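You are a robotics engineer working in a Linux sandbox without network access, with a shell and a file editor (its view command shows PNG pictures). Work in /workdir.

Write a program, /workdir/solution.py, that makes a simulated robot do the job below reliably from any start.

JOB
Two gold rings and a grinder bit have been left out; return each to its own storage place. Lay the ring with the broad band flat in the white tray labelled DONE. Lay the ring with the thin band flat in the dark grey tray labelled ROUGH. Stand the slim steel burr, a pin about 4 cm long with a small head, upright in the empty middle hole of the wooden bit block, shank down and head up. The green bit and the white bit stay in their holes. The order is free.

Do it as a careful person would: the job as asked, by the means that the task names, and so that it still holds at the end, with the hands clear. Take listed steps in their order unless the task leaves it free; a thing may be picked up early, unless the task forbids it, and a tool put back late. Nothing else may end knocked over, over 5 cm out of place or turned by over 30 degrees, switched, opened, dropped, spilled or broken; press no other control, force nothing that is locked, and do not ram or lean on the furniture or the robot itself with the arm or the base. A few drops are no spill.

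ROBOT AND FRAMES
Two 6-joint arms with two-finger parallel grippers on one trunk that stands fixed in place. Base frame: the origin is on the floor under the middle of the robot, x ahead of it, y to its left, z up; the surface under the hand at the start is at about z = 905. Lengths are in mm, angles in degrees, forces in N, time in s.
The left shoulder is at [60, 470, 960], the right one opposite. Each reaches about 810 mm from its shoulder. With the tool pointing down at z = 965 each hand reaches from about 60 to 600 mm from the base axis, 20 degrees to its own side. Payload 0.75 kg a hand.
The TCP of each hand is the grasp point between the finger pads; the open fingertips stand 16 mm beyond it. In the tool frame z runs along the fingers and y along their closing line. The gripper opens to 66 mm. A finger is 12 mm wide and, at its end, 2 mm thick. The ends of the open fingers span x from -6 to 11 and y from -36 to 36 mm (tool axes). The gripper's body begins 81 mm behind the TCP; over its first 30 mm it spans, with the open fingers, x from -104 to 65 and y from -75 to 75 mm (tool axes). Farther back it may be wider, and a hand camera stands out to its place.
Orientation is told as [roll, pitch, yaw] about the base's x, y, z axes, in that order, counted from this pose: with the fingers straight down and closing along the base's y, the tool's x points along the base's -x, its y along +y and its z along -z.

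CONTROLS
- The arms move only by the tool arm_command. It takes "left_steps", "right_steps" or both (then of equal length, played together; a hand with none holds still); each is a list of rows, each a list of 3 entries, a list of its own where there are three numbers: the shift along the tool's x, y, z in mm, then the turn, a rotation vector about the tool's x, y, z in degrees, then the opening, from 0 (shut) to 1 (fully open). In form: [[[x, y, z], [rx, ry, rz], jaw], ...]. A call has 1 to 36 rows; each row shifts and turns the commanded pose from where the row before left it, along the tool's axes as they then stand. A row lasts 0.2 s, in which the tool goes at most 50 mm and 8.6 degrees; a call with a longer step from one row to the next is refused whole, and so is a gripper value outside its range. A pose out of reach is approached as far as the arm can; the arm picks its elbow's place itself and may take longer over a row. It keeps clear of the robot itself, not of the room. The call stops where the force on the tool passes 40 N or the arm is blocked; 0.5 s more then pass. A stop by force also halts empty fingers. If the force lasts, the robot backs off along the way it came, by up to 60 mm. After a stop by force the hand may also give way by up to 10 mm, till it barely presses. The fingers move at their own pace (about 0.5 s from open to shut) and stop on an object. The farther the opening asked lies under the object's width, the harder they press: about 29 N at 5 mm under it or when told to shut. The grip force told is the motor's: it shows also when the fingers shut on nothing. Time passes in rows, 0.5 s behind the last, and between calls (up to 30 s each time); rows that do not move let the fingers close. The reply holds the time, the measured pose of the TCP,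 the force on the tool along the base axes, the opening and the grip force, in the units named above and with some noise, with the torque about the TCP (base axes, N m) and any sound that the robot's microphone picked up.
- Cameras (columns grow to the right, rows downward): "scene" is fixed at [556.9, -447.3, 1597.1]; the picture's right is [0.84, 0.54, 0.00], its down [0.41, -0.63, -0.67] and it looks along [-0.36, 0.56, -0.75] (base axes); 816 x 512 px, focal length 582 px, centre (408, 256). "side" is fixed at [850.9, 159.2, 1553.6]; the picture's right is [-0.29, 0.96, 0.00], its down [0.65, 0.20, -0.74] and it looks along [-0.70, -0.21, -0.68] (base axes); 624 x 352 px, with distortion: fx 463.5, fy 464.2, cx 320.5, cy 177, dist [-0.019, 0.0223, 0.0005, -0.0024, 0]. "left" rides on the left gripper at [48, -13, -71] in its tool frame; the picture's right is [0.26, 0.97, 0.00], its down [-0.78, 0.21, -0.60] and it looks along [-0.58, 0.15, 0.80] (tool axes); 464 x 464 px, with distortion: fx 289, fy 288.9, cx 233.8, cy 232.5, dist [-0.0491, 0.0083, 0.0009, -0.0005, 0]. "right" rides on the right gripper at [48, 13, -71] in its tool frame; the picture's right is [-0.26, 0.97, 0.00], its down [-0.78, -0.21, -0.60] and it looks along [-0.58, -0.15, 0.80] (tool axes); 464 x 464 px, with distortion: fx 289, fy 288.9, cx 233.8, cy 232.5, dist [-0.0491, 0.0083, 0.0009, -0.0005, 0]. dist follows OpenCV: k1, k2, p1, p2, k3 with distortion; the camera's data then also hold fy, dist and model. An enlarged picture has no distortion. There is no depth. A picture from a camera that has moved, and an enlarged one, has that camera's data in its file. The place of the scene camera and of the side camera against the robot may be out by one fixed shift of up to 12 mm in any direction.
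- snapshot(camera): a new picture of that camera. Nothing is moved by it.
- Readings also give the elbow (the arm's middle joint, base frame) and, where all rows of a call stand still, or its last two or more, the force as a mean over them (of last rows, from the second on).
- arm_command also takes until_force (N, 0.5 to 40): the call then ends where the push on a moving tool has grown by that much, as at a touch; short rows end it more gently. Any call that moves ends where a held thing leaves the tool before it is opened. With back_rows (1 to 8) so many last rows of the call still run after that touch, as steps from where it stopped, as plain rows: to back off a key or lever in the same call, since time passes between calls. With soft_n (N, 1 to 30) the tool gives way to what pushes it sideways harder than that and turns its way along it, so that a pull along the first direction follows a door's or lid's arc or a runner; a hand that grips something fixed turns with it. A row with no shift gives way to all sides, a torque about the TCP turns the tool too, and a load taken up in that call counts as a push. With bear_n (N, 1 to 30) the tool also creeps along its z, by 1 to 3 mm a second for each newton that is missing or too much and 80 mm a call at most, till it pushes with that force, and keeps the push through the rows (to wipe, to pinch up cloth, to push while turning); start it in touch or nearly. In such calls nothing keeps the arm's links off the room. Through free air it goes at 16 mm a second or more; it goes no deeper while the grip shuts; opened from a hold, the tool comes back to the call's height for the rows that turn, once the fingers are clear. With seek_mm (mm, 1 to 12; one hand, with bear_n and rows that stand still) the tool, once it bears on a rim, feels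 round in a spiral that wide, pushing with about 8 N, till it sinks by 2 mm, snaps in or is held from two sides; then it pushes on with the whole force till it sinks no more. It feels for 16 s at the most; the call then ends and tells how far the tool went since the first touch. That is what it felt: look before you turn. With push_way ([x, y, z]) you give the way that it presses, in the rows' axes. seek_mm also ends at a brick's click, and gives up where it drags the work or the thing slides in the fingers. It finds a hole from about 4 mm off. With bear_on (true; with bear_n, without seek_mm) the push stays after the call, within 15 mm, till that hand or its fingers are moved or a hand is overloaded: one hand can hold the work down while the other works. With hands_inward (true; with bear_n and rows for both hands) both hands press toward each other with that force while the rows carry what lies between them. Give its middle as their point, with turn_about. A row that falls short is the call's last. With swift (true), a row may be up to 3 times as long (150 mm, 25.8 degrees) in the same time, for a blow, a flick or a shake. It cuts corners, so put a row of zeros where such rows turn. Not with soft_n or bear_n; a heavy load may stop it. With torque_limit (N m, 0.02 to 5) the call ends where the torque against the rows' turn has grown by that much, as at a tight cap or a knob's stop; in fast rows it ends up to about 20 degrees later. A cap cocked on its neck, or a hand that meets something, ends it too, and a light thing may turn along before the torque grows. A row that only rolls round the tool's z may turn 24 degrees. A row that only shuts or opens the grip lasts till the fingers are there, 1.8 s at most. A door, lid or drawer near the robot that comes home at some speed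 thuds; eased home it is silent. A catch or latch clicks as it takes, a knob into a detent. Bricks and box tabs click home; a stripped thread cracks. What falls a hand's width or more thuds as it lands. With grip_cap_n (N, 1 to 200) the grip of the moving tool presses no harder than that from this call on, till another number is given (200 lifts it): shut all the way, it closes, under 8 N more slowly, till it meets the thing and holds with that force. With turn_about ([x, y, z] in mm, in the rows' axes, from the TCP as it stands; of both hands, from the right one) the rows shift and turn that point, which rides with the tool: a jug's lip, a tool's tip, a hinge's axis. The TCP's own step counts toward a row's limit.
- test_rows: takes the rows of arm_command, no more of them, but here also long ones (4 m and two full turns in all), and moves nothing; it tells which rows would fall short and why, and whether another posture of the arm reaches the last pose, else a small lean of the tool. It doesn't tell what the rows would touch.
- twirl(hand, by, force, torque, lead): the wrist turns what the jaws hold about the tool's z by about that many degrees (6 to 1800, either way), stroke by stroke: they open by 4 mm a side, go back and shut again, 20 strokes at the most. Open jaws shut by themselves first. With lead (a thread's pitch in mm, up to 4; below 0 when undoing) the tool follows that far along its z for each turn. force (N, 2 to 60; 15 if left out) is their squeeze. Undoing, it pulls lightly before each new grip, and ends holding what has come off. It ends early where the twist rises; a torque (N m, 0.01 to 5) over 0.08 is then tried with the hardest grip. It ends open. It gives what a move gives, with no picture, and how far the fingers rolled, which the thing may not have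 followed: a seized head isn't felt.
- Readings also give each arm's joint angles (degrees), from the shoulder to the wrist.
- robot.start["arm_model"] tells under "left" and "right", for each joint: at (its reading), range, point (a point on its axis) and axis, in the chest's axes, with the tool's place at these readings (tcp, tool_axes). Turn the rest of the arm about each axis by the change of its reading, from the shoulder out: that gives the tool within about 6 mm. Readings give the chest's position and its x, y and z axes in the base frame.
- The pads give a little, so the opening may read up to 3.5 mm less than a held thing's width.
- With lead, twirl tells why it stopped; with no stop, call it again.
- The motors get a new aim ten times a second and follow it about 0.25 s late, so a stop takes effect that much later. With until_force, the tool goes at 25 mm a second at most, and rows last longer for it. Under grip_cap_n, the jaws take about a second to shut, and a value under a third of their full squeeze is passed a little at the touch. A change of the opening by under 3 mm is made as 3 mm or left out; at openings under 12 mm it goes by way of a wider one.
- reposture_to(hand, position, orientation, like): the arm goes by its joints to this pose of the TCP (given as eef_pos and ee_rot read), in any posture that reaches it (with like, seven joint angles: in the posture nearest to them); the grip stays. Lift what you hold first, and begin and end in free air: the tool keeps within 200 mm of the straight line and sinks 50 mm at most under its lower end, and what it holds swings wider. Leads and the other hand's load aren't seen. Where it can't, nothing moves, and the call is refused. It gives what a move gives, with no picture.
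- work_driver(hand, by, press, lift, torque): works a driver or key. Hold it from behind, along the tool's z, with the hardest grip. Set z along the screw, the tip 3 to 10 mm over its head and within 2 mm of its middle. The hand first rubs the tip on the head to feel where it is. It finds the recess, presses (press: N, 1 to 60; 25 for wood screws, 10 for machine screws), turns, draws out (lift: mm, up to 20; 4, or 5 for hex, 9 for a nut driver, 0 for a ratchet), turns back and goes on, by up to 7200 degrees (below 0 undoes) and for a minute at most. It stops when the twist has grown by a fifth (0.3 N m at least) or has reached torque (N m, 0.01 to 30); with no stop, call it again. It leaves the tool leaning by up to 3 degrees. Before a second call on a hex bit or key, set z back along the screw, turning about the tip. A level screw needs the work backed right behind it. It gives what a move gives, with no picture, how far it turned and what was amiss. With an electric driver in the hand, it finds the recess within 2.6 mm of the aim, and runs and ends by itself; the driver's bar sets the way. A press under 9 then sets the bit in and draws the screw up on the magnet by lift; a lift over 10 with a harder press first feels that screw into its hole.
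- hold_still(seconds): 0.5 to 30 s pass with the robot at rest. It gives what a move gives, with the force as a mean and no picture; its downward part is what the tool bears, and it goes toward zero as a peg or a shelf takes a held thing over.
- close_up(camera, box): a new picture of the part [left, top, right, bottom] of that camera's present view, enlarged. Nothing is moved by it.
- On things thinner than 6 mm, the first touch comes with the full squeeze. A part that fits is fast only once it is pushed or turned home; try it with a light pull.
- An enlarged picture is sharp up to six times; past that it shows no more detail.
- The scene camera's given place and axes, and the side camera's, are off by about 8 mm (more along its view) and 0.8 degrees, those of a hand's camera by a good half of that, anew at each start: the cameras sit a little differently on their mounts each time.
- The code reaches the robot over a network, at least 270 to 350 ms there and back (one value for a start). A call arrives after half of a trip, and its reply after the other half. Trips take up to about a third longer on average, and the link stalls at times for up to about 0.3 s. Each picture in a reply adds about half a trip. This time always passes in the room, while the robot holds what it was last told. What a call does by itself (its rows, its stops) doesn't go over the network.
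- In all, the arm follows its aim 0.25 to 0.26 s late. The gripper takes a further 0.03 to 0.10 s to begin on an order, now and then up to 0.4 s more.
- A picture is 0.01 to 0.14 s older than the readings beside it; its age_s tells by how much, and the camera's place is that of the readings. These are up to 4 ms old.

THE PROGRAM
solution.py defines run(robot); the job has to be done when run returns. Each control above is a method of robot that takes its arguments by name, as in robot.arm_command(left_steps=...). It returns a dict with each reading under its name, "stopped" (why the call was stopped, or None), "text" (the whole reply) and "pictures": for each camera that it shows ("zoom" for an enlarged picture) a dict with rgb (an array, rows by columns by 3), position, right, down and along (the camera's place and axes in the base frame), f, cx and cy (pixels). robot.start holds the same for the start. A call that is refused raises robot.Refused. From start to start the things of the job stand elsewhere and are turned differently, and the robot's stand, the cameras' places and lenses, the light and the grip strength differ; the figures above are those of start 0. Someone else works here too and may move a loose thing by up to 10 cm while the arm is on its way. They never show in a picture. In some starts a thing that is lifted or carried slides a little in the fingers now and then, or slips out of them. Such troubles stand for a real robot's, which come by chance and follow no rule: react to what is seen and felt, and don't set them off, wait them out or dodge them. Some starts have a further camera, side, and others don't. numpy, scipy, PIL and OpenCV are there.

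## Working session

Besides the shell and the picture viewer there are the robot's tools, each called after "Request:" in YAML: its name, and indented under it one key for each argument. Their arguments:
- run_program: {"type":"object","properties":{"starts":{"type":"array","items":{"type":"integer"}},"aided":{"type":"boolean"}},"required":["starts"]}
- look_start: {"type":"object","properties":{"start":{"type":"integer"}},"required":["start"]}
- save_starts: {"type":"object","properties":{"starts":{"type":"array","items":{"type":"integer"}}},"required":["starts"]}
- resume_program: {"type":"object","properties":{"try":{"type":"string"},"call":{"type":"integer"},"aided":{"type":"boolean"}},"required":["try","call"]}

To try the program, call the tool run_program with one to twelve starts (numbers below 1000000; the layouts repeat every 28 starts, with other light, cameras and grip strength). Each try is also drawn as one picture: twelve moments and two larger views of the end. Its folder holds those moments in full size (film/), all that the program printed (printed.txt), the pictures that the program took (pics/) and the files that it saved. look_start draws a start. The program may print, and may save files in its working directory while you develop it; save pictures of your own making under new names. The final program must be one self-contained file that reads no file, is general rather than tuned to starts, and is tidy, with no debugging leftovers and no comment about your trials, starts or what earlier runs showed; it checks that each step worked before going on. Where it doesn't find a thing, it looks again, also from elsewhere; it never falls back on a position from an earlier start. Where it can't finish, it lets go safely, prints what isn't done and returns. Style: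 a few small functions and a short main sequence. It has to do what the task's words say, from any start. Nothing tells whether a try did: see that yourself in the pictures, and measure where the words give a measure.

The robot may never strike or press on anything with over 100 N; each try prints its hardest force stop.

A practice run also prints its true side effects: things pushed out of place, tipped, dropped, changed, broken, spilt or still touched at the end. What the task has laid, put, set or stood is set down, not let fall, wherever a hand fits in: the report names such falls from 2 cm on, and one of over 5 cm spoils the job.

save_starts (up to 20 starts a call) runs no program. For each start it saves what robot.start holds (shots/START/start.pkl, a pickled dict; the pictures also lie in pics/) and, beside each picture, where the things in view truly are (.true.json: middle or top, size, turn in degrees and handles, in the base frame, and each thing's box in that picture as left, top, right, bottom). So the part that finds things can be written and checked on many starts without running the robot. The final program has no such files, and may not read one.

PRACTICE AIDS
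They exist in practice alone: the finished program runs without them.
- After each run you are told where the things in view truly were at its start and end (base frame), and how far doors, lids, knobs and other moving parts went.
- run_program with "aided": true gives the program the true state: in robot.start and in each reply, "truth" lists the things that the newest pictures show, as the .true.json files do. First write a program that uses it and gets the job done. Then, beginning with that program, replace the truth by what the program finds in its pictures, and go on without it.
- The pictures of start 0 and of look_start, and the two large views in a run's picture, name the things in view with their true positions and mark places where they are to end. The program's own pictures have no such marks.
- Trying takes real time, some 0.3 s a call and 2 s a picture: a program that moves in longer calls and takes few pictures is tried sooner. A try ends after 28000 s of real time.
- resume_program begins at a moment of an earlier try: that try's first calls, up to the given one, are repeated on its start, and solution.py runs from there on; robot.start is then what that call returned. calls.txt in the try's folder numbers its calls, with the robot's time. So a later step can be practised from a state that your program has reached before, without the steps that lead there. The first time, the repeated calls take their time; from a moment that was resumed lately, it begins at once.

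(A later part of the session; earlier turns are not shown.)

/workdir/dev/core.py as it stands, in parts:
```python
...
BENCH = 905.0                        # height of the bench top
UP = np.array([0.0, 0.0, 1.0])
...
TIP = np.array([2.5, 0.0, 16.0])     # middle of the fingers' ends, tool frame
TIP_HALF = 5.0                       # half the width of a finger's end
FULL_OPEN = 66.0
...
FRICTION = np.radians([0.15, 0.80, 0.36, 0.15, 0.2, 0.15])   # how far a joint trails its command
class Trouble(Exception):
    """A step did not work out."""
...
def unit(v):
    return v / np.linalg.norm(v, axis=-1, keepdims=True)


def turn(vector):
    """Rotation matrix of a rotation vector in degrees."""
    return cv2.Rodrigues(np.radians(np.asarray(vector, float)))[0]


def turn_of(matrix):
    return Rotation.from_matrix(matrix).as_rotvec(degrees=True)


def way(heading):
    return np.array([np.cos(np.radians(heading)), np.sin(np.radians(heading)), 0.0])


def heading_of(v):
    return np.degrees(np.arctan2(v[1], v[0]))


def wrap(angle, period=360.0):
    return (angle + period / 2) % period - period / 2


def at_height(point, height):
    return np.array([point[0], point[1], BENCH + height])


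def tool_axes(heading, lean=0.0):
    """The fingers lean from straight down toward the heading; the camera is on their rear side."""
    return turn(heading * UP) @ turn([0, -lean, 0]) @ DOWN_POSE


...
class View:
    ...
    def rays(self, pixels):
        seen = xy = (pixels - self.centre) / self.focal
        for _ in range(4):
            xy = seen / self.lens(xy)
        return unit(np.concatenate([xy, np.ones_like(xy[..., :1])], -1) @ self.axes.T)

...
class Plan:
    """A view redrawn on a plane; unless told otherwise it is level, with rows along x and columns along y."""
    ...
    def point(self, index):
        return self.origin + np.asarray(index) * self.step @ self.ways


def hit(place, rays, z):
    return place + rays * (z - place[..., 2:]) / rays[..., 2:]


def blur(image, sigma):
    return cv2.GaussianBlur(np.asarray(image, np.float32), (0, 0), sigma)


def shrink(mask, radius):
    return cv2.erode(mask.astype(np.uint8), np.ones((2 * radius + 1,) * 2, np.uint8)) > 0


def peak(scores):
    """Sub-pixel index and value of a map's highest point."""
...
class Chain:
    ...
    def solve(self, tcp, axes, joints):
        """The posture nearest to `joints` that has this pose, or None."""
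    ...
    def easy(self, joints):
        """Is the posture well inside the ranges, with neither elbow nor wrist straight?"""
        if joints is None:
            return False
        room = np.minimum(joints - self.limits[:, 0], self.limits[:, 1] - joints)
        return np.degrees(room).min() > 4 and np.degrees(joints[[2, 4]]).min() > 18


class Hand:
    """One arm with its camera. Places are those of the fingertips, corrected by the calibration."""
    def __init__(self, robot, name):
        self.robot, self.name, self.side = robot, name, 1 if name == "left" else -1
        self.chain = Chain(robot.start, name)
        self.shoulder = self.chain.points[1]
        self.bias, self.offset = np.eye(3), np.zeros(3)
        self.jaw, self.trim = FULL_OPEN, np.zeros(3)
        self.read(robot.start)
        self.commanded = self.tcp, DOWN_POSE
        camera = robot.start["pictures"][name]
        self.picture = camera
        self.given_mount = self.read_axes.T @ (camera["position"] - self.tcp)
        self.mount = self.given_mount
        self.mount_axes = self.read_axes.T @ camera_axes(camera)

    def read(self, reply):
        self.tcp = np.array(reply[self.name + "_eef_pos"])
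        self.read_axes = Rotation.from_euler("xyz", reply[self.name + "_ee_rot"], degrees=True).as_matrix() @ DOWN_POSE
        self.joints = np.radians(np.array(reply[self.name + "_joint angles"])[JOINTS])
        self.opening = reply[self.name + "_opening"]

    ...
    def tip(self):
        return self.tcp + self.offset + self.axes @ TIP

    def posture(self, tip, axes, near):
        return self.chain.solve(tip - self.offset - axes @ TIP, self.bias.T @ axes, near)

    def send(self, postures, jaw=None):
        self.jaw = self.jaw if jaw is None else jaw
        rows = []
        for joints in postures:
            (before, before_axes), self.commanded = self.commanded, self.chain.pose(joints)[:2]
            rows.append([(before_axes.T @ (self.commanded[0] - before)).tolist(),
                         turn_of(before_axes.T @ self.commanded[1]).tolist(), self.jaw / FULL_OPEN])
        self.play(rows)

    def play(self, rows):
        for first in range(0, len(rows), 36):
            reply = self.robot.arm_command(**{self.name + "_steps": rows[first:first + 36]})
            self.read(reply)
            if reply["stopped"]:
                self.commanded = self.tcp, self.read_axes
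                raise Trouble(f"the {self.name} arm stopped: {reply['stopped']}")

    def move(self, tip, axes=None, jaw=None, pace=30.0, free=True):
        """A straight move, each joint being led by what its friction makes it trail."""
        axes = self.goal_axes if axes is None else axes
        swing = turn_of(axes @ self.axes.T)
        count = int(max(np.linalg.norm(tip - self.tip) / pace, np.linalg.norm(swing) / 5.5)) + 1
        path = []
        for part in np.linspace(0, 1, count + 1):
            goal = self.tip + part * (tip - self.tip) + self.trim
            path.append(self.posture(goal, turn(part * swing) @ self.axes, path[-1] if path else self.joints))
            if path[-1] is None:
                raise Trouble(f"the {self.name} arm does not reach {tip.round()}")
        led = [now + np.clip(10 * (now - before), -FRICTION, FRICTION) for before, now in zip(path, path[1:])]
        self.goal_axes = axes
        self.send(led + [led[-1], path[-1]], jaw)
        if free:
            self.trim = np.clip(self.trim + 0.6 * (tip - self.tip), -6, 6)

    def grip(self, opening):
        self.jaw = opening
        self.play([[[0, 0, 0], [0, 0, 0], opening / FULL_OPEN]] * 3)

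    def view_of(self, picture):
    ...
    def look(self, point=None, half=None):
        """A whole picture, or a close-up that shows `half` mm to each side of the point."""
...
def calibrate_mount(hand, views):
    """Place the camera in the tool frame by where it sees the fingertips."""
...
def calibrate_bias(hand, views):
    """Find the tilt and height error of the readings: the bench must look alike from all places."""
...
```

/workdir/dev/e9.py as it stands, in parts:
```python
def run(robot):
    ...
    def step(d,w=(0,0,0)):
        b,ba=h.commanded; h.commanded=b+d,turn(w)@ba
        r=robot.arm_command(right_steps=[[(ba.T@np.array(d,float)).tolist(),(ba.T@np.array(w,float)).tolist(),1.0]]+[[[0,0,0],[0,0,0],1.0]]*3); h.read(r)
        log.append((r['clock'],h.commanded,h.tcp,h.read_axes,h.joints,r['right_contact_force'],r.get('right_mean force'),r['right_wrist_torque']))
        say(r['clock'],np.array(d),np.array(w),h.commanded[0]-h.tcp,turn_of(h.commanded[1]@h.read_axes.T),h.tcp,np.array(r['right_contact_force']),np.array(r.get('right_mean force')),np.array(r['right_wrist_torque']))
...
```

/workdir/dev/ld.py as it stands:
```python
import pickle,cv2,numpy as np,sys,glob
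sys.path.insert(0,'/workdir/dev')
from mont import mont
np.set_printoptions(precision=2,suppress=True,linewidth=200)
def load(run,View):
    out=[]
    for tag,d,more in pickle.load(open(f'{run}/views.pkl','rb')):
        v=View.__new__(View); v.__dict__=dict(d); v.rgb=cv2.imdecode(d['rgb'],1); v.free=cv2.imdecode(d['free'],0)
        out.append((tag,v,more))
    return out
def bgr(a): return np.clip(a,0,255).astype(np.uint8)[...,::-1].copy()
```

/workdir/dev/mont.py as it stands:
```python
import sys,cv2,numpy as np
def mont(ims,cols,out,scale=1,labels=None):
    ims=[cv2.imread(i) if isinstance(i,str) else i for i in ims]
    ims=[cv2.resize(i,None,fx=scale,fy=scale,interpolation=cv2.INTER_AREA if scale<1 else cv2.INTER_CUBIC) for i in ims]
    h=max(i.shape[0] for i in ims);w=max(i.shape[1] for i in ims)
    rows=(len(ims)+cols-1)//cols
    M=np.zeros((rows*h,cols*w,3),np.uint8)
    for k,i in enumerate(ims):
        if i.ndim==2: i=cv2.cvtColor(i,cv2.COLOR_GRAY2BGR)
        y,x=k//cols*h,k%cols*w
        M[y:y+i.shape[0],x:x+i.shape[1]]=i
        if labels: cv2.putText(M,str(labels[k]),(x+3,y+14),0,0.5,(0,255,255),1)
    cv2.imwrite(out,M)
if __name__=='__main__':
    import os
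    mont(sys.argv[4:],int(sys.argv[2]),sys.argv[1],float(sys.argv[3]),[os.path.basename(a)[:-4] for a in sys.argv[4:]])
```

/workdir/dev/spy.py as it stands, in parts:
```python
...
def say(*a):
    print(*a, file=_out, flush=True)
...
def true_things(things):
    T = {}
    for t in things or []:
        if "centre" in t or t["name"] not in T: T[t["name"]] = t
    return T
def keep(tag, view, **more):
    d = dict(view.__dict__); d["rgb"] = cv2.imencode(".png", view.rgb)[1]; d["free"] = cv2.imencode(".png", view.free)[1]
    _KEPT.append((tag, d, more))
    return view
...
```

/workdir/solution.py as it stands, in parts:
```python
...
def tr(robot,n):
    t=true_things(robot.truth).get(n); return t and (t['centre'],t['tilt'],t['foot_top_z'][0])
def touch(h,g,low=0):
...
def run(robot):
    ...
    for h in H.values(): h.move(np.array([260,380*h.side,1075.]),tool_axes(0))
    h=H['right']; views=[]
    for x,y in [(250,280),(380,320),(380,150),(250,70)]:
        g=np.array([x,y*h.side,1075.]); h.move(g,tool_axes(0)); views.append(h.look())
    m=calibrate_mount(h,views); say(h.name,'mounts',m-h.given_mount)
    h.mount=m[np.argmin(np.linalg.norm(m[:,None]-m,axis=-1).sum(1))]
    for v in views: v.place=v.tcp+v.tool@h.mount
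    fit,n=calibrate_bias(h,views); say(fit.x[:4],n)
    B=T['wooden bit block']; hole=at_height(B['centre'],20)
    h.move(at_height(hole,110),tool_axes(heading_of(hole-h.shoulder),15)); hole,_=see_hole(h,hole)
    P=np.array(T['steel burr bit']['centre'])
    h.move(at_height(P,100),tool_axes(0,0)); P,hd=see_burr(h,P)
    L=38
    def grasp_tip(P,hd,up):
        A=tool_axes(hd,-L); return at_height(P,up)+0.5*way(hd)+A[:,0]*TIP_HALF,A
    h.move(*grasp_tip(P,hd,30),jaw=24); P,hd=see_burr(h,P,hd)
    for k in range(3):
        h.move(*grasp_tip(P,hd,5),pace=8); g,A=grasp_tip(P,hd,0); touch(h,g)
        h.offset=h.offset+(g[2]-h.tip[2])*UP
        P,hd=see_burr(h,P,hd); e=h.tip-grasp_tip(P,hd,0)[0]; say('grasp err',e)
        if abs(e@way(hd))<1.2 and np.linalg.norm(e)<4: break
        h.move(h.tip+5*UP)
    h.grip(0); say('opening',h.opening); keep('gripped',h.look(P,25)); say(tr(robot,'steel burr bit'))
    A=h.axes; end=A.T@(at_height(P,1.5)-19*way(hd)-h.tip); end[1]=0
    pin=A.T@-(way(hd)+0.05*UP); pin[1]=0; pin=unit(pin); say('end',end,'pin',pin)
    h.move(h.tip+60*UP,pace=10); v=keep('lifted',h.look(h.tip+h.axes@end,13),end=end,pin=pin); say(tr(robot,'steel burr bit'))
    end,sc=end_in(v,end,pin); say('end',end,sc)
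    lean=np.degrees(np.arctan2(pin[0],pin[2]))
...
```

View /workdir/out/m1.png

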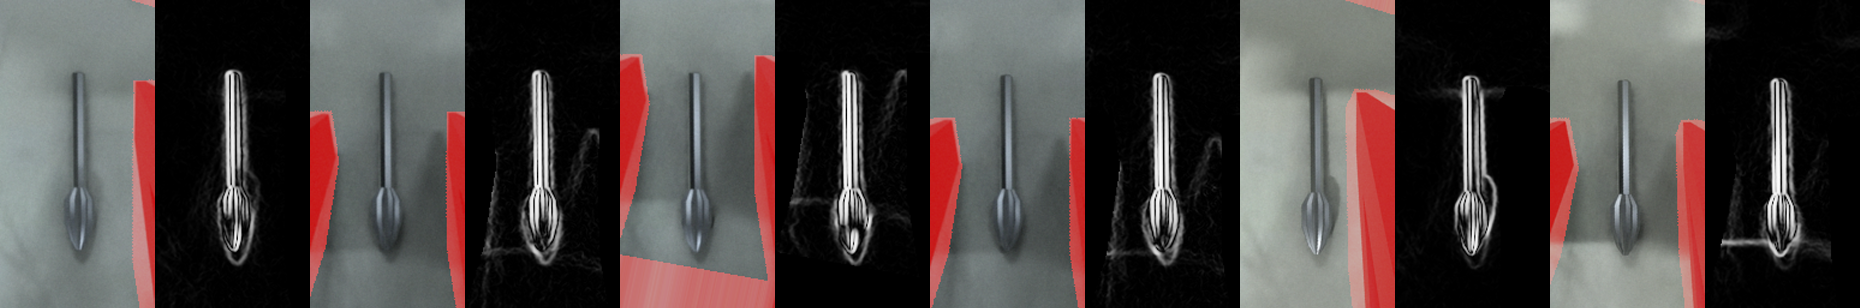

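```bash
cd /workdir && cat > dev/see.py <<'E'


# ---------------------------------------------------------------- seeing

def stroke(points, weight=1.0):
    """Line segments through some points and their mirror images: rows of start, end and weight."""
    z = np.array(points, float) @ [1, 1j]
    return np.array([[a, b, weight] for line in (z, z.conj()) for a, b in zip(line, line[1:])])


def arc(radius, span):
    return [radius * way(angle)[:2] for angle in np.linspace(0, span / 2, 9)]


HEAD = np.array([(6.8, 1.5), (8.8, 2.6), (11.5, 3.0), (15, 2.3), (19, 0.4)])
BURR = np.vstack([stroke([(-19, 1.5), (6.8, 1.5)]), stroke([(-19, 0), (-19, 1.3)], 4), stroke(HEAD, 1.3)]
                 + [stroke(HEAD * [1, k], 0.3) for k in (0.25, 0.5, 0.75)]
                 + [stroke([(21 * end, y), (30 * end, y)], -0.5) for end in (-1, 1) for y in (0.7, 1.5)])
HOLE_RIM = stroke(arc(1.75, 200))
SHANK_END = np.vstack([stroke([(-4, 1.5), (-0.3, 1.5)]), stroke([(-0.1, 1.3), (0.35, 0.5), (0.35, 0)], 2),
                       stroke([(1.2, 1.5), (4, 1.5)], -1)])


def edges(plan, sigma, faint):
    """Edge strength (0 to 1) with the doubled direction as its phase."""
    smooth = blur(plan.log, sigma / plan.step)
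    square = ((np.gradient(smooth, axis=0) + 1j * np.gradient(smooth, axis=1)) ** 2).mean(-1) / plan.step ** 2
    return square / (np.abs(square) + faint ** 2) * shrink(plan.seen, int(2 * sigma / plan.step) + 1)


def correlate(image, kernel):
    return cv2.filter2D(np.float32(image), -1, np.float32(kernel), borderType=cv2.BORDER_CONSTANT)


def follow(field, outline, heading, step):
    """For each point of a plan, how well the edges follow an outline laid there."""
    ends, weights = outline[:, :2] * np.exp(1j * np.radians(heading)) / step, outline[:, 2].real
    radius = int(np.abs(ends).max()) + 2
    kernel = np.zeros((2 * radius + 1,) * 2, complex)
    for (a, b), weight in zip(ends, weights):
        points = np.linspace(a, b, int(2 * abs(b - a)) + 2)
        index = (np.round([points.real, points.imag]) + radius).astype(int)
        np.add.at(kernel, tuple(index), -weight * (b - a) ** 2 / abs(b - a) / len(points))
    kernel /= np.abs(ends[:, 1] - ends[:, 0]) @ np.maximum(weights, 0)
    return correlate(field.real, kernel.real) + correlate(field.imag, kernel.imag)
E
cat > /tmp/v5.py <<'E'
import sys,time; sys.path.insert(0,'/workdir/dev')
from ld import *
exec(open('dev/core.py').read()+open('dev/see.py').read())
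for r in ['007_start0','007_start4','007_start6','012_start0','012_start8','012_start12']:
    for tag,v,m in load(f'runs/{r}',View):
        if 'burr' in tag:
            P=hit(v.place,v.rays(np.array([232.,232])),907.4)
            pl=Plan(v,P,32,0.25); f=edges(pl,0.22,0.2); hs=np.arange(-9,10,3)
            S=np.array([follow(f,BURR,x,pl.step) for x in hs]); i,sc=peak(S)
            opp=max(follow(f,BURR,x+180,pl.step).max() for x in hs)
            far=S.max(0)[np.linalg.norm(pl.points-pl.point(i[1:]),axis=-1)>4].max()
            print(r,tag[:5],pl.point(i[1:]),round(hs[0]+3*i[0],1),'%.2f opp %.2f far %.2f'%(sc,opp,far))
E
python3 /tmp/v5.py
python3 - <<'E'
s=open('/workdir/dev/core.py').read()
old=s[s.index("    def move(self"):s.index("    def grip(")]
new='''    def move(self, tip, axes=None, jaw=None, pace=30.0, free=True):
        """A straight move, each joint being led by what it trails; free moves teach how much that is."""
        axes = self.goal_axes if axes is None else axes
        swing = turn_of(axes @ self.axes.T)
        count = int(max(np.linalg.norm(tip - self.tip) / pace, np.linalg.norm(swing) / 5.5)) + 1
        path = []
        for part in np.linspace(0, 1, count + 1):
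            goal = self.tip + part * (tip - self.tip), turn(part * swing) @ self.axes
            path.append(self.posture(*goal, path[-1] if path else self.joints))
            if path[-1] is None:
                raise Trouble(f"the {self.name} arm does not reach {tip.round()}")
        ways = np.clip(np.degrees(np.diff(path, axis=0)) * count / 0.15, -1, 1)
        led = list(path[1:] + self.sag + ways * self.play)
        self.goal_axes = axes
        self.send(led + [led[-1], path[-1] + self.sag], jaw)
        if free:
            miss = path[-1] - self.posture(self.tip, self.axes, self.joints)
            self.sag = np.clip(self.sag + 0.3 * miss, -0.03, 0.03)
            self.play = np.clip(self.play + 0.3 * miss * ways[-1], 0.5 * FRICTION, 1.8 * FRICTION)

'''
s=s.replace(old,new).replace("self.jaw, self.trim = FULL_OPEN, np.zeros(3)","self.jaw, self.sag, self.play = FULL_OPEN, np.zeros(6), FRICTION")
s=s.replace("self.play(rows)","self.run_rows(rows)").replace("def play(self","def run_rows(self").replace("self.play([[[","self.run_rows([[[")
open('/workdir/dev/core.py','w').write(s)
E
```

```text
007_start0 far s [ 337.21 -108.4   907.4 ] -0.6 0.59 opp 0.49 far 0.51
007_start0 hover [ 338.37 -108.15  907.4 ] -0.1 0.55 opp 0.40 far 0.48
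007_start0 near  [ 338.47 -107.54  907.4 ] -0.2 0.54 opp 0.37 far 0.47
007_start4 far s [ 389.15 -106.21  907.4 ] -0.4 0.49 opp 0.38 far 0.42
007_start4 far s [ 386.86 -105.71  907.4 ] 0.3 0.63 opp 0.49 far 0.49
007_start4 hover [ 387.76 -105.18  907.4 ] -0.6 0.50 opp 0.37 far 0.40
007_start4 near  [ 391.39 -105.36  907.4 ] -0.2 0.48 opp 0.34 far 0.44
007_start6 far s [342.36 -52.98 907.4 ] 1.0 0.52 opp 0.39 far 0.41
007_start6 hover [340.08 -54.44 907.4 ] -0.7 0.48 opp 0.36 far 0.39
007_start6 near  [342.46 -53.48 907.4 ] 0.4 0.45 opp 0.32 far 0.36
012_start0 burr [ 338.93 -105.33  907.4 ] 0.1 0.54 opp 0.44 far 0.46
012_start0 burr [ 342.08 -104.7   907.4 ] -0.2 0.55 opp 0.45 far 0.42
012_start0 burr [ 342.88 -104.74  907.4 ] -0.4 0.56 opp 0.48 far 0.48
012_start8 burr [ 341.18 -156.17  907.4 ] -1.2 0.53 opp 0.40 far 0.39
012_start8 burr [ 342.9  -155.28  907.4 ] 0.0 0.53 opp 0.43 far 0.45
012_start8 burr [ 343.5  -154.65  907.4 ] 0.6 0.47 opp 0.41 far 0.44
012_start12 burr [ 342.56 -104.31  907.4 ] -0.1 0.52 opp 0.42 far 0.42
012_start12 burr [ 341.7  -102.76  907.4 ] 1.8 0.47 opp 0.41 far 0.39
012_start12 burr [ 341.7  -103.28  907.4 ] 1.6 0.48 opp 0.44 far 0.41
012_start12 burr [ 341.65 -103.34  907.4 ] 2.2 0.51 opp 0.43 far 0.40
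012_start12 burr [ 342.29 -103.39  907.4 ] 3.5 0.50 opp 0.43 far 0.44
```

```bash
cd /workdir && cat > dev/rig.py <<'E'
def see_burr(h,P,hd=0):
    v=keep('burr',h.look(P,35))
    pl=Plan(v,at_height(P,2.4),32,0.25); f=edges(pl,0.25,0.2)
    hs=np.arange(-12,13,3)+hd
    i,sc=peak(np.array([follow(f,BURR,x,pl.step) for x in hs]))
    say('burr',pl.point(i[1:]),round(hs[0]+3*i[0],1),sc)
    return pl.point(i[1:]),hs[0]+3*i[0]
def hole_in(v,P,half):
    pl=Plan(v,P,half+3,0.1); f=edges(pl,0.15,0.2)
    S=follow(f,HOLE_RIM,heading_of(v.place-P),pl.step)
    S[np.linalg.norm(pl.points-P,axis=-1)>half]=0
    i,sc=peak(S); return pl.point(i),sc
def see_hole(h,P,half=14):
    v=keep('hole',h.look(P,half+7),P=P,tip=h.tip)
    p,sc=hole_in(v,P,half); say('hole',p,sc)
    return p,v
def end_in(v,end,pin,half=(7,4)):
    P=v.tcp+v.tool@(TIP+end); u=v.tool@pin; w=unit(np.cross(u,P-v.place))
    pl=Plan(v,P,np.array(half)+5,0.1,np.array([u,w])); f=edges(pl,0.12,0.2)
    S=follow(f,SHANK_END,0,pl.step); S[:50]=0;S[-50:]=0;S[:,:50]=0;S[:,-50:]=0
    i,sc=peak(S); return v.tool.T@(pl.point(i)-v.tcp)-TIP,sc
def tr(robot,n='steel burr bit'):
    t=true_things(robot.truth).get(n); return t and (t['centre'],t['tilt'],t['foot_top_z'][0])
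def touch(h,g,zs=(3,7,11)):
    for z in zs:
        h.move(g-z*UP,pace=2,free=False); e=h.tip-(g-z*UP); say('   touch',z,e,h.force)
        if e[2]>2.5: return
_read=Hand.read
def _r(self,reply): _read(self,reply); self.force=np.array(reply[self.name+'_contact_force'])
Hand.read=_r
def prepare(robot,L=38):
    T=true_things(robot.truth)
    H={n:Hand(robot,n) for n in ('left','right')}
    for h in H.values(): h.move(np.array([260,380*h.side,1075.]),tool_axes(0))
    h=H['right']; views=[]
    for x,y in [(250,280),(380,320),(380,150),(250,70)]:
        g=np.array([x,y*h.side,1075.]); h.move(g,tool_axes(0)); views.append(h.look())
    m=calibrate_mount(h,views)
    h.mount=m[np.argmin(np.sort(np.linalg.norm(m[:,None]-m,axis=-1),1)[:,1])]
    for v in views: v.place=v.tcp+v.tool@h.mount
    fit,n=calibrate_bias(h,views); say(h.mount-h.given_mount,fit.x[:4],n)
    B=T['wooden bit block']; hole=at_height(B['centre'],20)
    h.move(at_height(hole,110),tool_axes(heading_of(hole-h.shoulder),15)); hole,_=see_hole(h,hole)
    P=np.array(T['steel burr bit']['centre'])
    h.move(at_height(P,100),tool_axes(0,0)); P,hd=see_burr(h,P)
    def grasp_tip(P,hd,up):
        A=tool_axes(hd,-L); return at_height(P,up)-0.5*way(hd)+A[:,0]*TIP_HALF,A
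    h.move(*grasp_tip(P,hd,30),jaw=24); P,hd=see_burr(h,P,hd); off=h.offset
    for k in range(3):
        h.move(*grasp_tip(P,hd,5),pace=8); g,A=grasp_tip(P,hd,0); touch(h,g)
        h.offset=h.offset+(g[2]-h.tip[2])*UP
        P,hd=see_burr(h,P,hd); e=h.tip-grasp_tip(P,hd,0)[0]; say('grasp err',e)
        if abs(e@way(hd))<1.2 and np.linalg.norm(e)<4: break
        h.move(h.tip+5*UP)
    h.grip(0); say('opening',h.opening); keep('gripped',h.look(P,25)); say(tr(robot))
    A=h.axes; end=A.T@(at_height(P,1.5)-19*way(hd)-h.tip); end[1]=0
    pin=A.T@-(way(hd)+0.05*UP); pin[1]=0; pin=unit(pin); say('end',end,'pin',pin)
    h.move(h.tip+30*UP,pace=10); v=keep('lifted',h.look(h.tip+h.axes@end,13),end=end,pin=pin); say(tr(robot))
    end,sc=end_in(v,end,pin); say('end',end,sc,'local offset',h.offset-off); h.offset=off
    lean=np.degrees(np.arctan2(pin[0],pin[2]))
    best=None
    for hd in range(-180,180,5):
        q0=h.posture(hole+60*UP,tool_axes(hd,20),h.joints)
        q=h.posture(hole+15*UP,tool_axes(hd,lean),q0 if q0 is not None else h.joints)
        if h.chain.easy(q) and abs(hd-30)<110:
            c=abs(wrap(hd-B['yaw']-90,180))+max(0,45-np.degrees(q[4]))
            if best is None or c<best[0]: best=(c,hd,np.degrees(q))
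    say(best); hd=best[1]
    h.move(at_height(h.tip,90),tool_axes(0,0),pace=10)
    h.move(at_height(hole,90),tool_axes(hd,15),pace=10)
    return h,hole,hd,lean,end,pin
E
cat > dev/e11.py <<'E'
def run(robot):
    h,hole,hd,lean,end,pin=prepare(robot)
    E=lambda: h.tip+h.axes@end
    loc=lambda d:np.array([d@way(hd),d@way(hd+90),d[2]])
    def go(p,**k): h.move(p-h.goal_axes@end,**k)
    for tilt in (0,8):
        A=tool_axes(hd,lean-tilt); rays=[]
        for up in (50,22):
            h.move(hole+up*UP-A@end,A,pace=10); hole,v=see_hole(h,hole); say(tr(robot)); rays.append((v.place,unit(hole-v.place)))
        X=[np.eye(3)-np.outer(d,d) for c,d in rays]; hole=np.linalg.solve(sum(X),sum(x@c for x,(c,d) in zip(X,rays))); say('triang',hole)
        side=hole+6*way(hd+90)
        go(side+8*UP,pace=5); go(side+4*UP,pace=2); touch(h,side-h.goal_axes@end,(1,4,7,10))
        hole=hit(*rays[-1],E()[2]); say('ray',hole)
        hole,v=see_hole(h,hole,3); e2,sc=end_in(v,end,pin,(1.5,1.5)); say('end',e2,sc,tr(robot),tr(robot,'wooden bit block')[0],'side err',loc(E()-hole))
        aim=np.zeros(3)
        for k in range(10):
            go(at_height(E(),hole[2]-BENCH+6),pace=3,free=k>0 and e[2]>-1); go(hole+aim+2.5*UP,pace=2); e0=loc(E()-hole)
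            go(hole+aim-3.5*UP,pace=1.5,free=False); e=loc(E()-hole); aim=aim-0.4*(E()-hole)*[1,1,0]
            v=keep('peck',h.look(hole,9),end=end,pin=pin,hole=hole)
            say('peck',tilt,e0,e,h.force,tr(robot),tr(robot,'wooden bit block')[0])
        say('sag',np.degrees(h.sag),'play',np.degrees(h.play))
        go(E()+8*UP,pace=3,free=False)
E
cat dev/core.py dev/see.py dev/rig.py dev/e11.py dev/spy.py > solution.py
```

```text
(no output)
```

Request:
run_program:
  starts: [0,8,12]
  aided: true

```text
start 0: the program ran to its end; ended at 195 s after 117 calls; force stops 0; side effects: none; picture: runs/013_start0/film.png
truly, at the start (base frame, mm): broad cast ring middle [262.0, 132.0, 908.0], turned 68.0 degrees; white ring tray top [378.0, 236.0, 908.0], turned -33.0 degrees; rough ring middle [304.0, 18.0, 907.0], turned -85.0 degrees; grey ring tray top [414.0, 20.0, 908.0], turned -82.0 degrees; steel burr bit middle [339.0, -100.0, 908.0], turned 90.0 degrees; bit block middle hole top [443.0, -192.0, 915.0], turned -136.0 degrees; white ring tray middle [378.0, 236.0, 913.0], turned -33.0 degrees; white felt bob middle [421.0, -213.0, 935.0], turned -137.0 degrees; grey ring tray middle [414.0, 20.0, 913.0], turned -82.0 degrees; green rubber point middle [463.0, -171.0, 936.0], turned -136.0 degrees; wooden bit block middle [443.0, -192.0, 915.0], turned -136.0 degrees; wooden ring stick middle [518.0, 60.0, 916.0], turned 94.0 degrees; blow gun trigger middle [522.0, -213.0, 914.0], turned to -0.0 degrees (shut 0.0, open 14.0); yellow polishing cloth middle [602.0, 202.0, 906.0], its own corners [[690.0, 118.0, 906.0], [686.0, 285.0, 907.0], [519.0, 283.0, 908.0], [522.0, 117.0, 906.0]], 100% lying open; blue blow gun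 middle [546.0, -185.0, 914.0], turned 90.0 degrees; red rouge bar middle [600.0, -10.0, 916.0], turned 100.0 degrees
truly, at the end (base frame, mm): broad cast ring middle [262.0, 132.0, 908.0], turned 68.0 degrees; white ring tray top [378.0, 236.0, 908.0], turned -33.0 degrees; rough ring middle [304.0, 18.0, 907.0], turned -85.0 degrees; grey ring tray top [414.0, 20.0, 908.0], turned -82.0 degrees; steel burr bit middle [488.0, -257.0, 907.0], turned 112.0 degrees; bit block middle hole top [454.0, -194.0, 915.0], turned -136.0 degrees; white felt bob middle [434.0, -215.0, 935.0], turned -136.0 degrees; green rubber point middle [475.0, -174.0, 935.0], turned -134.0 degrees; wooden bit block middle [454.0, -194.0, 915.0], turned -136.0 degrees; blow gun trigger middle [522.0, -213.0, 914.0], turned to -0.0 degrees (shut 0.0, open 14.0); blue blow gun middle [546.0, -185.0, 914.0], turned 90.0 degrees; blue blow gun hose middle [618.0, -298.0, 910.0]; grey ring tray middle [414.0, 20.0, 913.0], turned -82.0 degrees; steel ring peg middle [650.0, -100.0, 947.0], turned 90.0 degrees; red rouge bar middle [600.0, -10.0, 916.0], turned 100.0 degrees; wooden ring stick middle [518.0, 60.0, 916.0], turned 94.0 degrees
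truly, parts that move: blow gun trigger turns from 0 (shut) to 14 (open) degrees: -0 at the start, -0 to -0 on the way, -0 at the end; bench scale tare button slides from 0 (shut) to 2 (open) mm: -0 at the start, -0 to -0 on the way, -0 at the end; red air cock turns from 0 (shut) to 90 (open) degrees: 90 at the start, 90 to 90 on the way, 90 at the end
   def go(p,**k): h.move(p-h.goal_axes@end,**k)
                   ~~~~~~^^^^^^^^^^^^^^^^^^^^^^^
  File "solution.py", line 243, in move
    self.send(led + [led[-1], path[-1] + self.sag], jaw)
    ~~~~~~~~~^^^^^^^^^^^^^^^^^^^^^^^^^^^^^^^^^^^^^^^^^^^
  File "solution.py", line 219, in send
    self.run_rows(rows)
    ~~~~~~~~~~~~~^^^^^^
  File "solution.py", line 227, in run_rows
    raise Trouble(f"the {self.name} arm stopped: {reply['stopped']}")
<run_path>.Trouble: the right arm stopped: stopped in row 7 (right hand): the held thing left the tool; the commanded pose is now the measured one

start 8: the program ran to its end; ended at 55 s after 29 calls; force stops 0; side effects: none; picture: runs/013_start8/film.png
truly, at the start (base frame, mm): broad cast ring middle [254.0, 128.0, 908.0], turned 66.0 degrees; white ring tray top [412.0, 274.0, 908.0], turned 86.0 degrees; rough ring middle [299.0, 10.0, 907.0], turned 64.0 degrees; grey ring tray top [411.0, -31.0, 908.0], turned -90.0 degrees; steel burr bit middle [339.0, -150.0, 908.0], turned 90.0 degrees; bit block middle hole top [435.0, -250.0, 915.0], turned -5.0 degrees; grey ring tray middle [411.0, -31.0, 913.0], turned -90.0 degrees; green rubber point middle [406.0, -249.0, 936.0], turned -5.0 degrees; white ring tray middle [412.0, 274.0, 913.0], turned 86.0 degrees; wooden bit block middle [435.0, -250.0, 915.0], turned -5.0 degrees; white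 felt bob middle [465.0, -252.0, 935.0], turned -5.0 degrees; wooden ring stick middle [518.0, 10.0, 916.0], turned 94.0 degrees; blow gun trigger middle [522.0, -263.0, 914.0], turned to -0.0 degrees (shut 0.0, open 14.0); blue blow gun middle [546.0, -235.0, 914.0], turned 90.0 degrees; red rouge bar middle [600.0, -60.0, 916.0], turned 100.0 degrees; yellow polishing cloth middle [602.0, 152.0, 906.0], its own corners [[690.0, 68.0, 906.0], [686.0, 235.0, 907.0], [519.0, 233.0, 908.0], [522.0, 67.0, 906.0]], 100% lying open
truly, at the end (base frame, mm): broad cast ring middle [254.0, 128.0, 908.0], turned 66.0 degrees; white ring tray top [412.0, 274.0, 908.0], turned 86.0 degrees; rough ring middle [299.0, 10.0, 907.0], turned 64.0 degrees; grey ring tray top [411.0, -31.0, 908.0], turned -90.0 degrees; steel burr bit middle [388.0, -178.0, 907.0], turned 71.0 degrees; bit block middle hole top [435.0, -250.0, 915.0], turned -5.0 degrees; green rubber point middle [406.0, -249.0, 936.0], turned -5.0 degrees; white felt bob middle [465.0, -252.0, 935.0], turned -5.0 degrees; wooden bit block middle [435.0, -250.0, 915.0], turned -5.0 degrees; blow gun trigger middle [522.0, -263.0, 914.0], turned to -0.0 degrees (shut 0.0, open 14.0); blue blow gun middle [546.0, -235.0, 914.0], turned 90.0 degrees; blue blow gun hose middle [618.0, -348.0, 910.0]; grey ring tray middle [411.0, -31.0, 913.0], turned -90.0 degrees; white ring tray middle [412.0, 274.0, 913.0], turned 86.0 degrees; steel ring peg middle [650.0, -150.0, 947.0], turned 90.0 degrees; red rouge bar middle [600.0, -60.0, 916.0], turned 100.0 degrees
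truly, parts that move: blow gun trigger turns from 0 (shut) to 14 (open) degrees: -0 at the start, -0 to -0 on the way, -0 at the end; bench scale tare button slides from 0 (shut) to 2 (open) mm: -0 at the start, -0 to -0 on the way, -0 at the end; red air cock turns from 0 (shut) to 90 (open) degrees: 90 at the start, 90 to 90 on the way, 90 at the end
say(tr(robot)); rays.append((v.place,unit(hole-v.place)))
    ~~~~~~^^^^^^^^^^^^^^^^^^^^^^^^^^^^
  File "solution.py", line 243, in move
    self.send(led + [led[-1], path[-1] + self.sag], jaw)
    ~~~~~~~~~^^^^^^^^^^^^^^^^^^^^^^^^^^^^^^^^^^^^^^^^^^^
  File "solution.py", line 219, in send
    self.run_rows(rows)
    ~~~~~~~~~~~~~^^^^^^
  File "solution.py", line 227, in run_rows
    raise Trouble(f"the {self.name} arm stopped: {reply['stopped']}")
<run_path>.Trouble: the right arm stopped: stopped in row 5 (right hand): the held thing left the tool; the commanded pose is now the measured one

start 12: the program ran to its end; ended at 214 s after 127 calls; force stops 0; side effects: grinder/cap is still touched; picture: runs/013_start12/film.png
truly, at the start (base frame, mm): broad cast ring middle [334.0, 140.0, 908.0], turned 99.0 degrees; white ring tray top [340.0, 271.0, 908.0], turned 2.0 degrees; rough ring middle [336.0, -18.0, 907.0], turned 33.0 degrees; grey ring tray top [440.0, 0.0, 908.0], turned 90.0 degrees; steel burr bit middle [339.0, -100.0, 908.0], turned 90.0 degrees; bit block middle hole top [366.0, -235.0, 915.0], turned -29.0 degrees; green rubber point middle [340.0, -222.0, 936.0], turned -29.0 degrees; white ring tray middle [340.0, 271.0, 913.0], turned 2.0 degrees; wooden bit block middle [366.0, -235.0, 915.0], turned -29.0 degrees; white felt bob middle [392.0, -249.0, 935.0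], turned -29.0 degrees; grey ring tray middle [440.0, 0.0, 913.0], turned 90.0 degrees; wooden ring stick middle [518.0, 60.0, 916.0], turned 94.0 degrees; blow gun trigger middle [522.0, -213.0, 914.0], turned to -0.0 degrees (shut 0.0, open 14.0); yellow polishing cloth middle [602.0, 203.0, 906.0], its own corners [[690.0, 118.0, 906.0], [686.0, 286.0, 907.0], [519.0, 284.0, 908.0], [522.0, 117.0, 906.0]], 100% lying open; blue blow gun middle [546.0, -185.0, 914.0], turned 90.0 degrees; red rouge bar middle [600.0, -10.0, 916.0], turned 100.0 degrees
truly, at the end (base frame, mm): broad cast ring middle [334.0, 140.0, 908.0], turned 99.0 degrees; white ring tray top [340.0, 271.0, 908.0], turned 2.0 degrees; rough ring middle [336.0, -18.0, 907.0], turned 33.0 degrees; grey ring tray top [440.0, 0.0, 908.0], turned 90.0 degrees; steel burr bit middle [377.0, -227.0, 953.0], turned 120.0 degrees; bit block middle hole top [383.0, -224.0, 915.0], turned -29.0 degrees; green rubber point middle [357.0, -211.0, 935.0], turned -29.0 degrees; white felt bob middle [409.0, -239.0, 935.0], turned -29.0 degrees; wooden bit block middle [383.0, -224.0, 915.0], turned -29.0 degrees; blow gun trigger middle [522.0, -213.0, 914.0], turned to -0.0 degrees (shut 0.0, open 14.0); blue blow gun middle [546.0, -185.0, 914.0], turned 90.0 degrees; white ring tray middle [340.0, 271.0, 913.0], turned 2.0 degrees; grey ring tray middle [440.0, 0.0, 913.0], turned 90.0 degrees; blue blow gun hose middle [618.0, -298.0, 910.0]; steel ring peg middle [650.0, -100.0, 947.0], turned 90.0 degrees; wooden ring stick middle [518.0, 60.0, 916.0], turned 94.0 degrees
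truly, parts that move: blow gun trigger turns from 0 (shut) to 14 (open) degrees: -0 at the start, -0 to -0 on the way, -0 at the end; bench scale tare button slides from 0 (shut) to 2 (open) mm: -0 at the start, -0 to -0 on the way, -0 at the end; red air cock turns from 0 (shut) to 90 (open) degrees: 90 at the start, 90 to 90 on the way, 90 at the end
```

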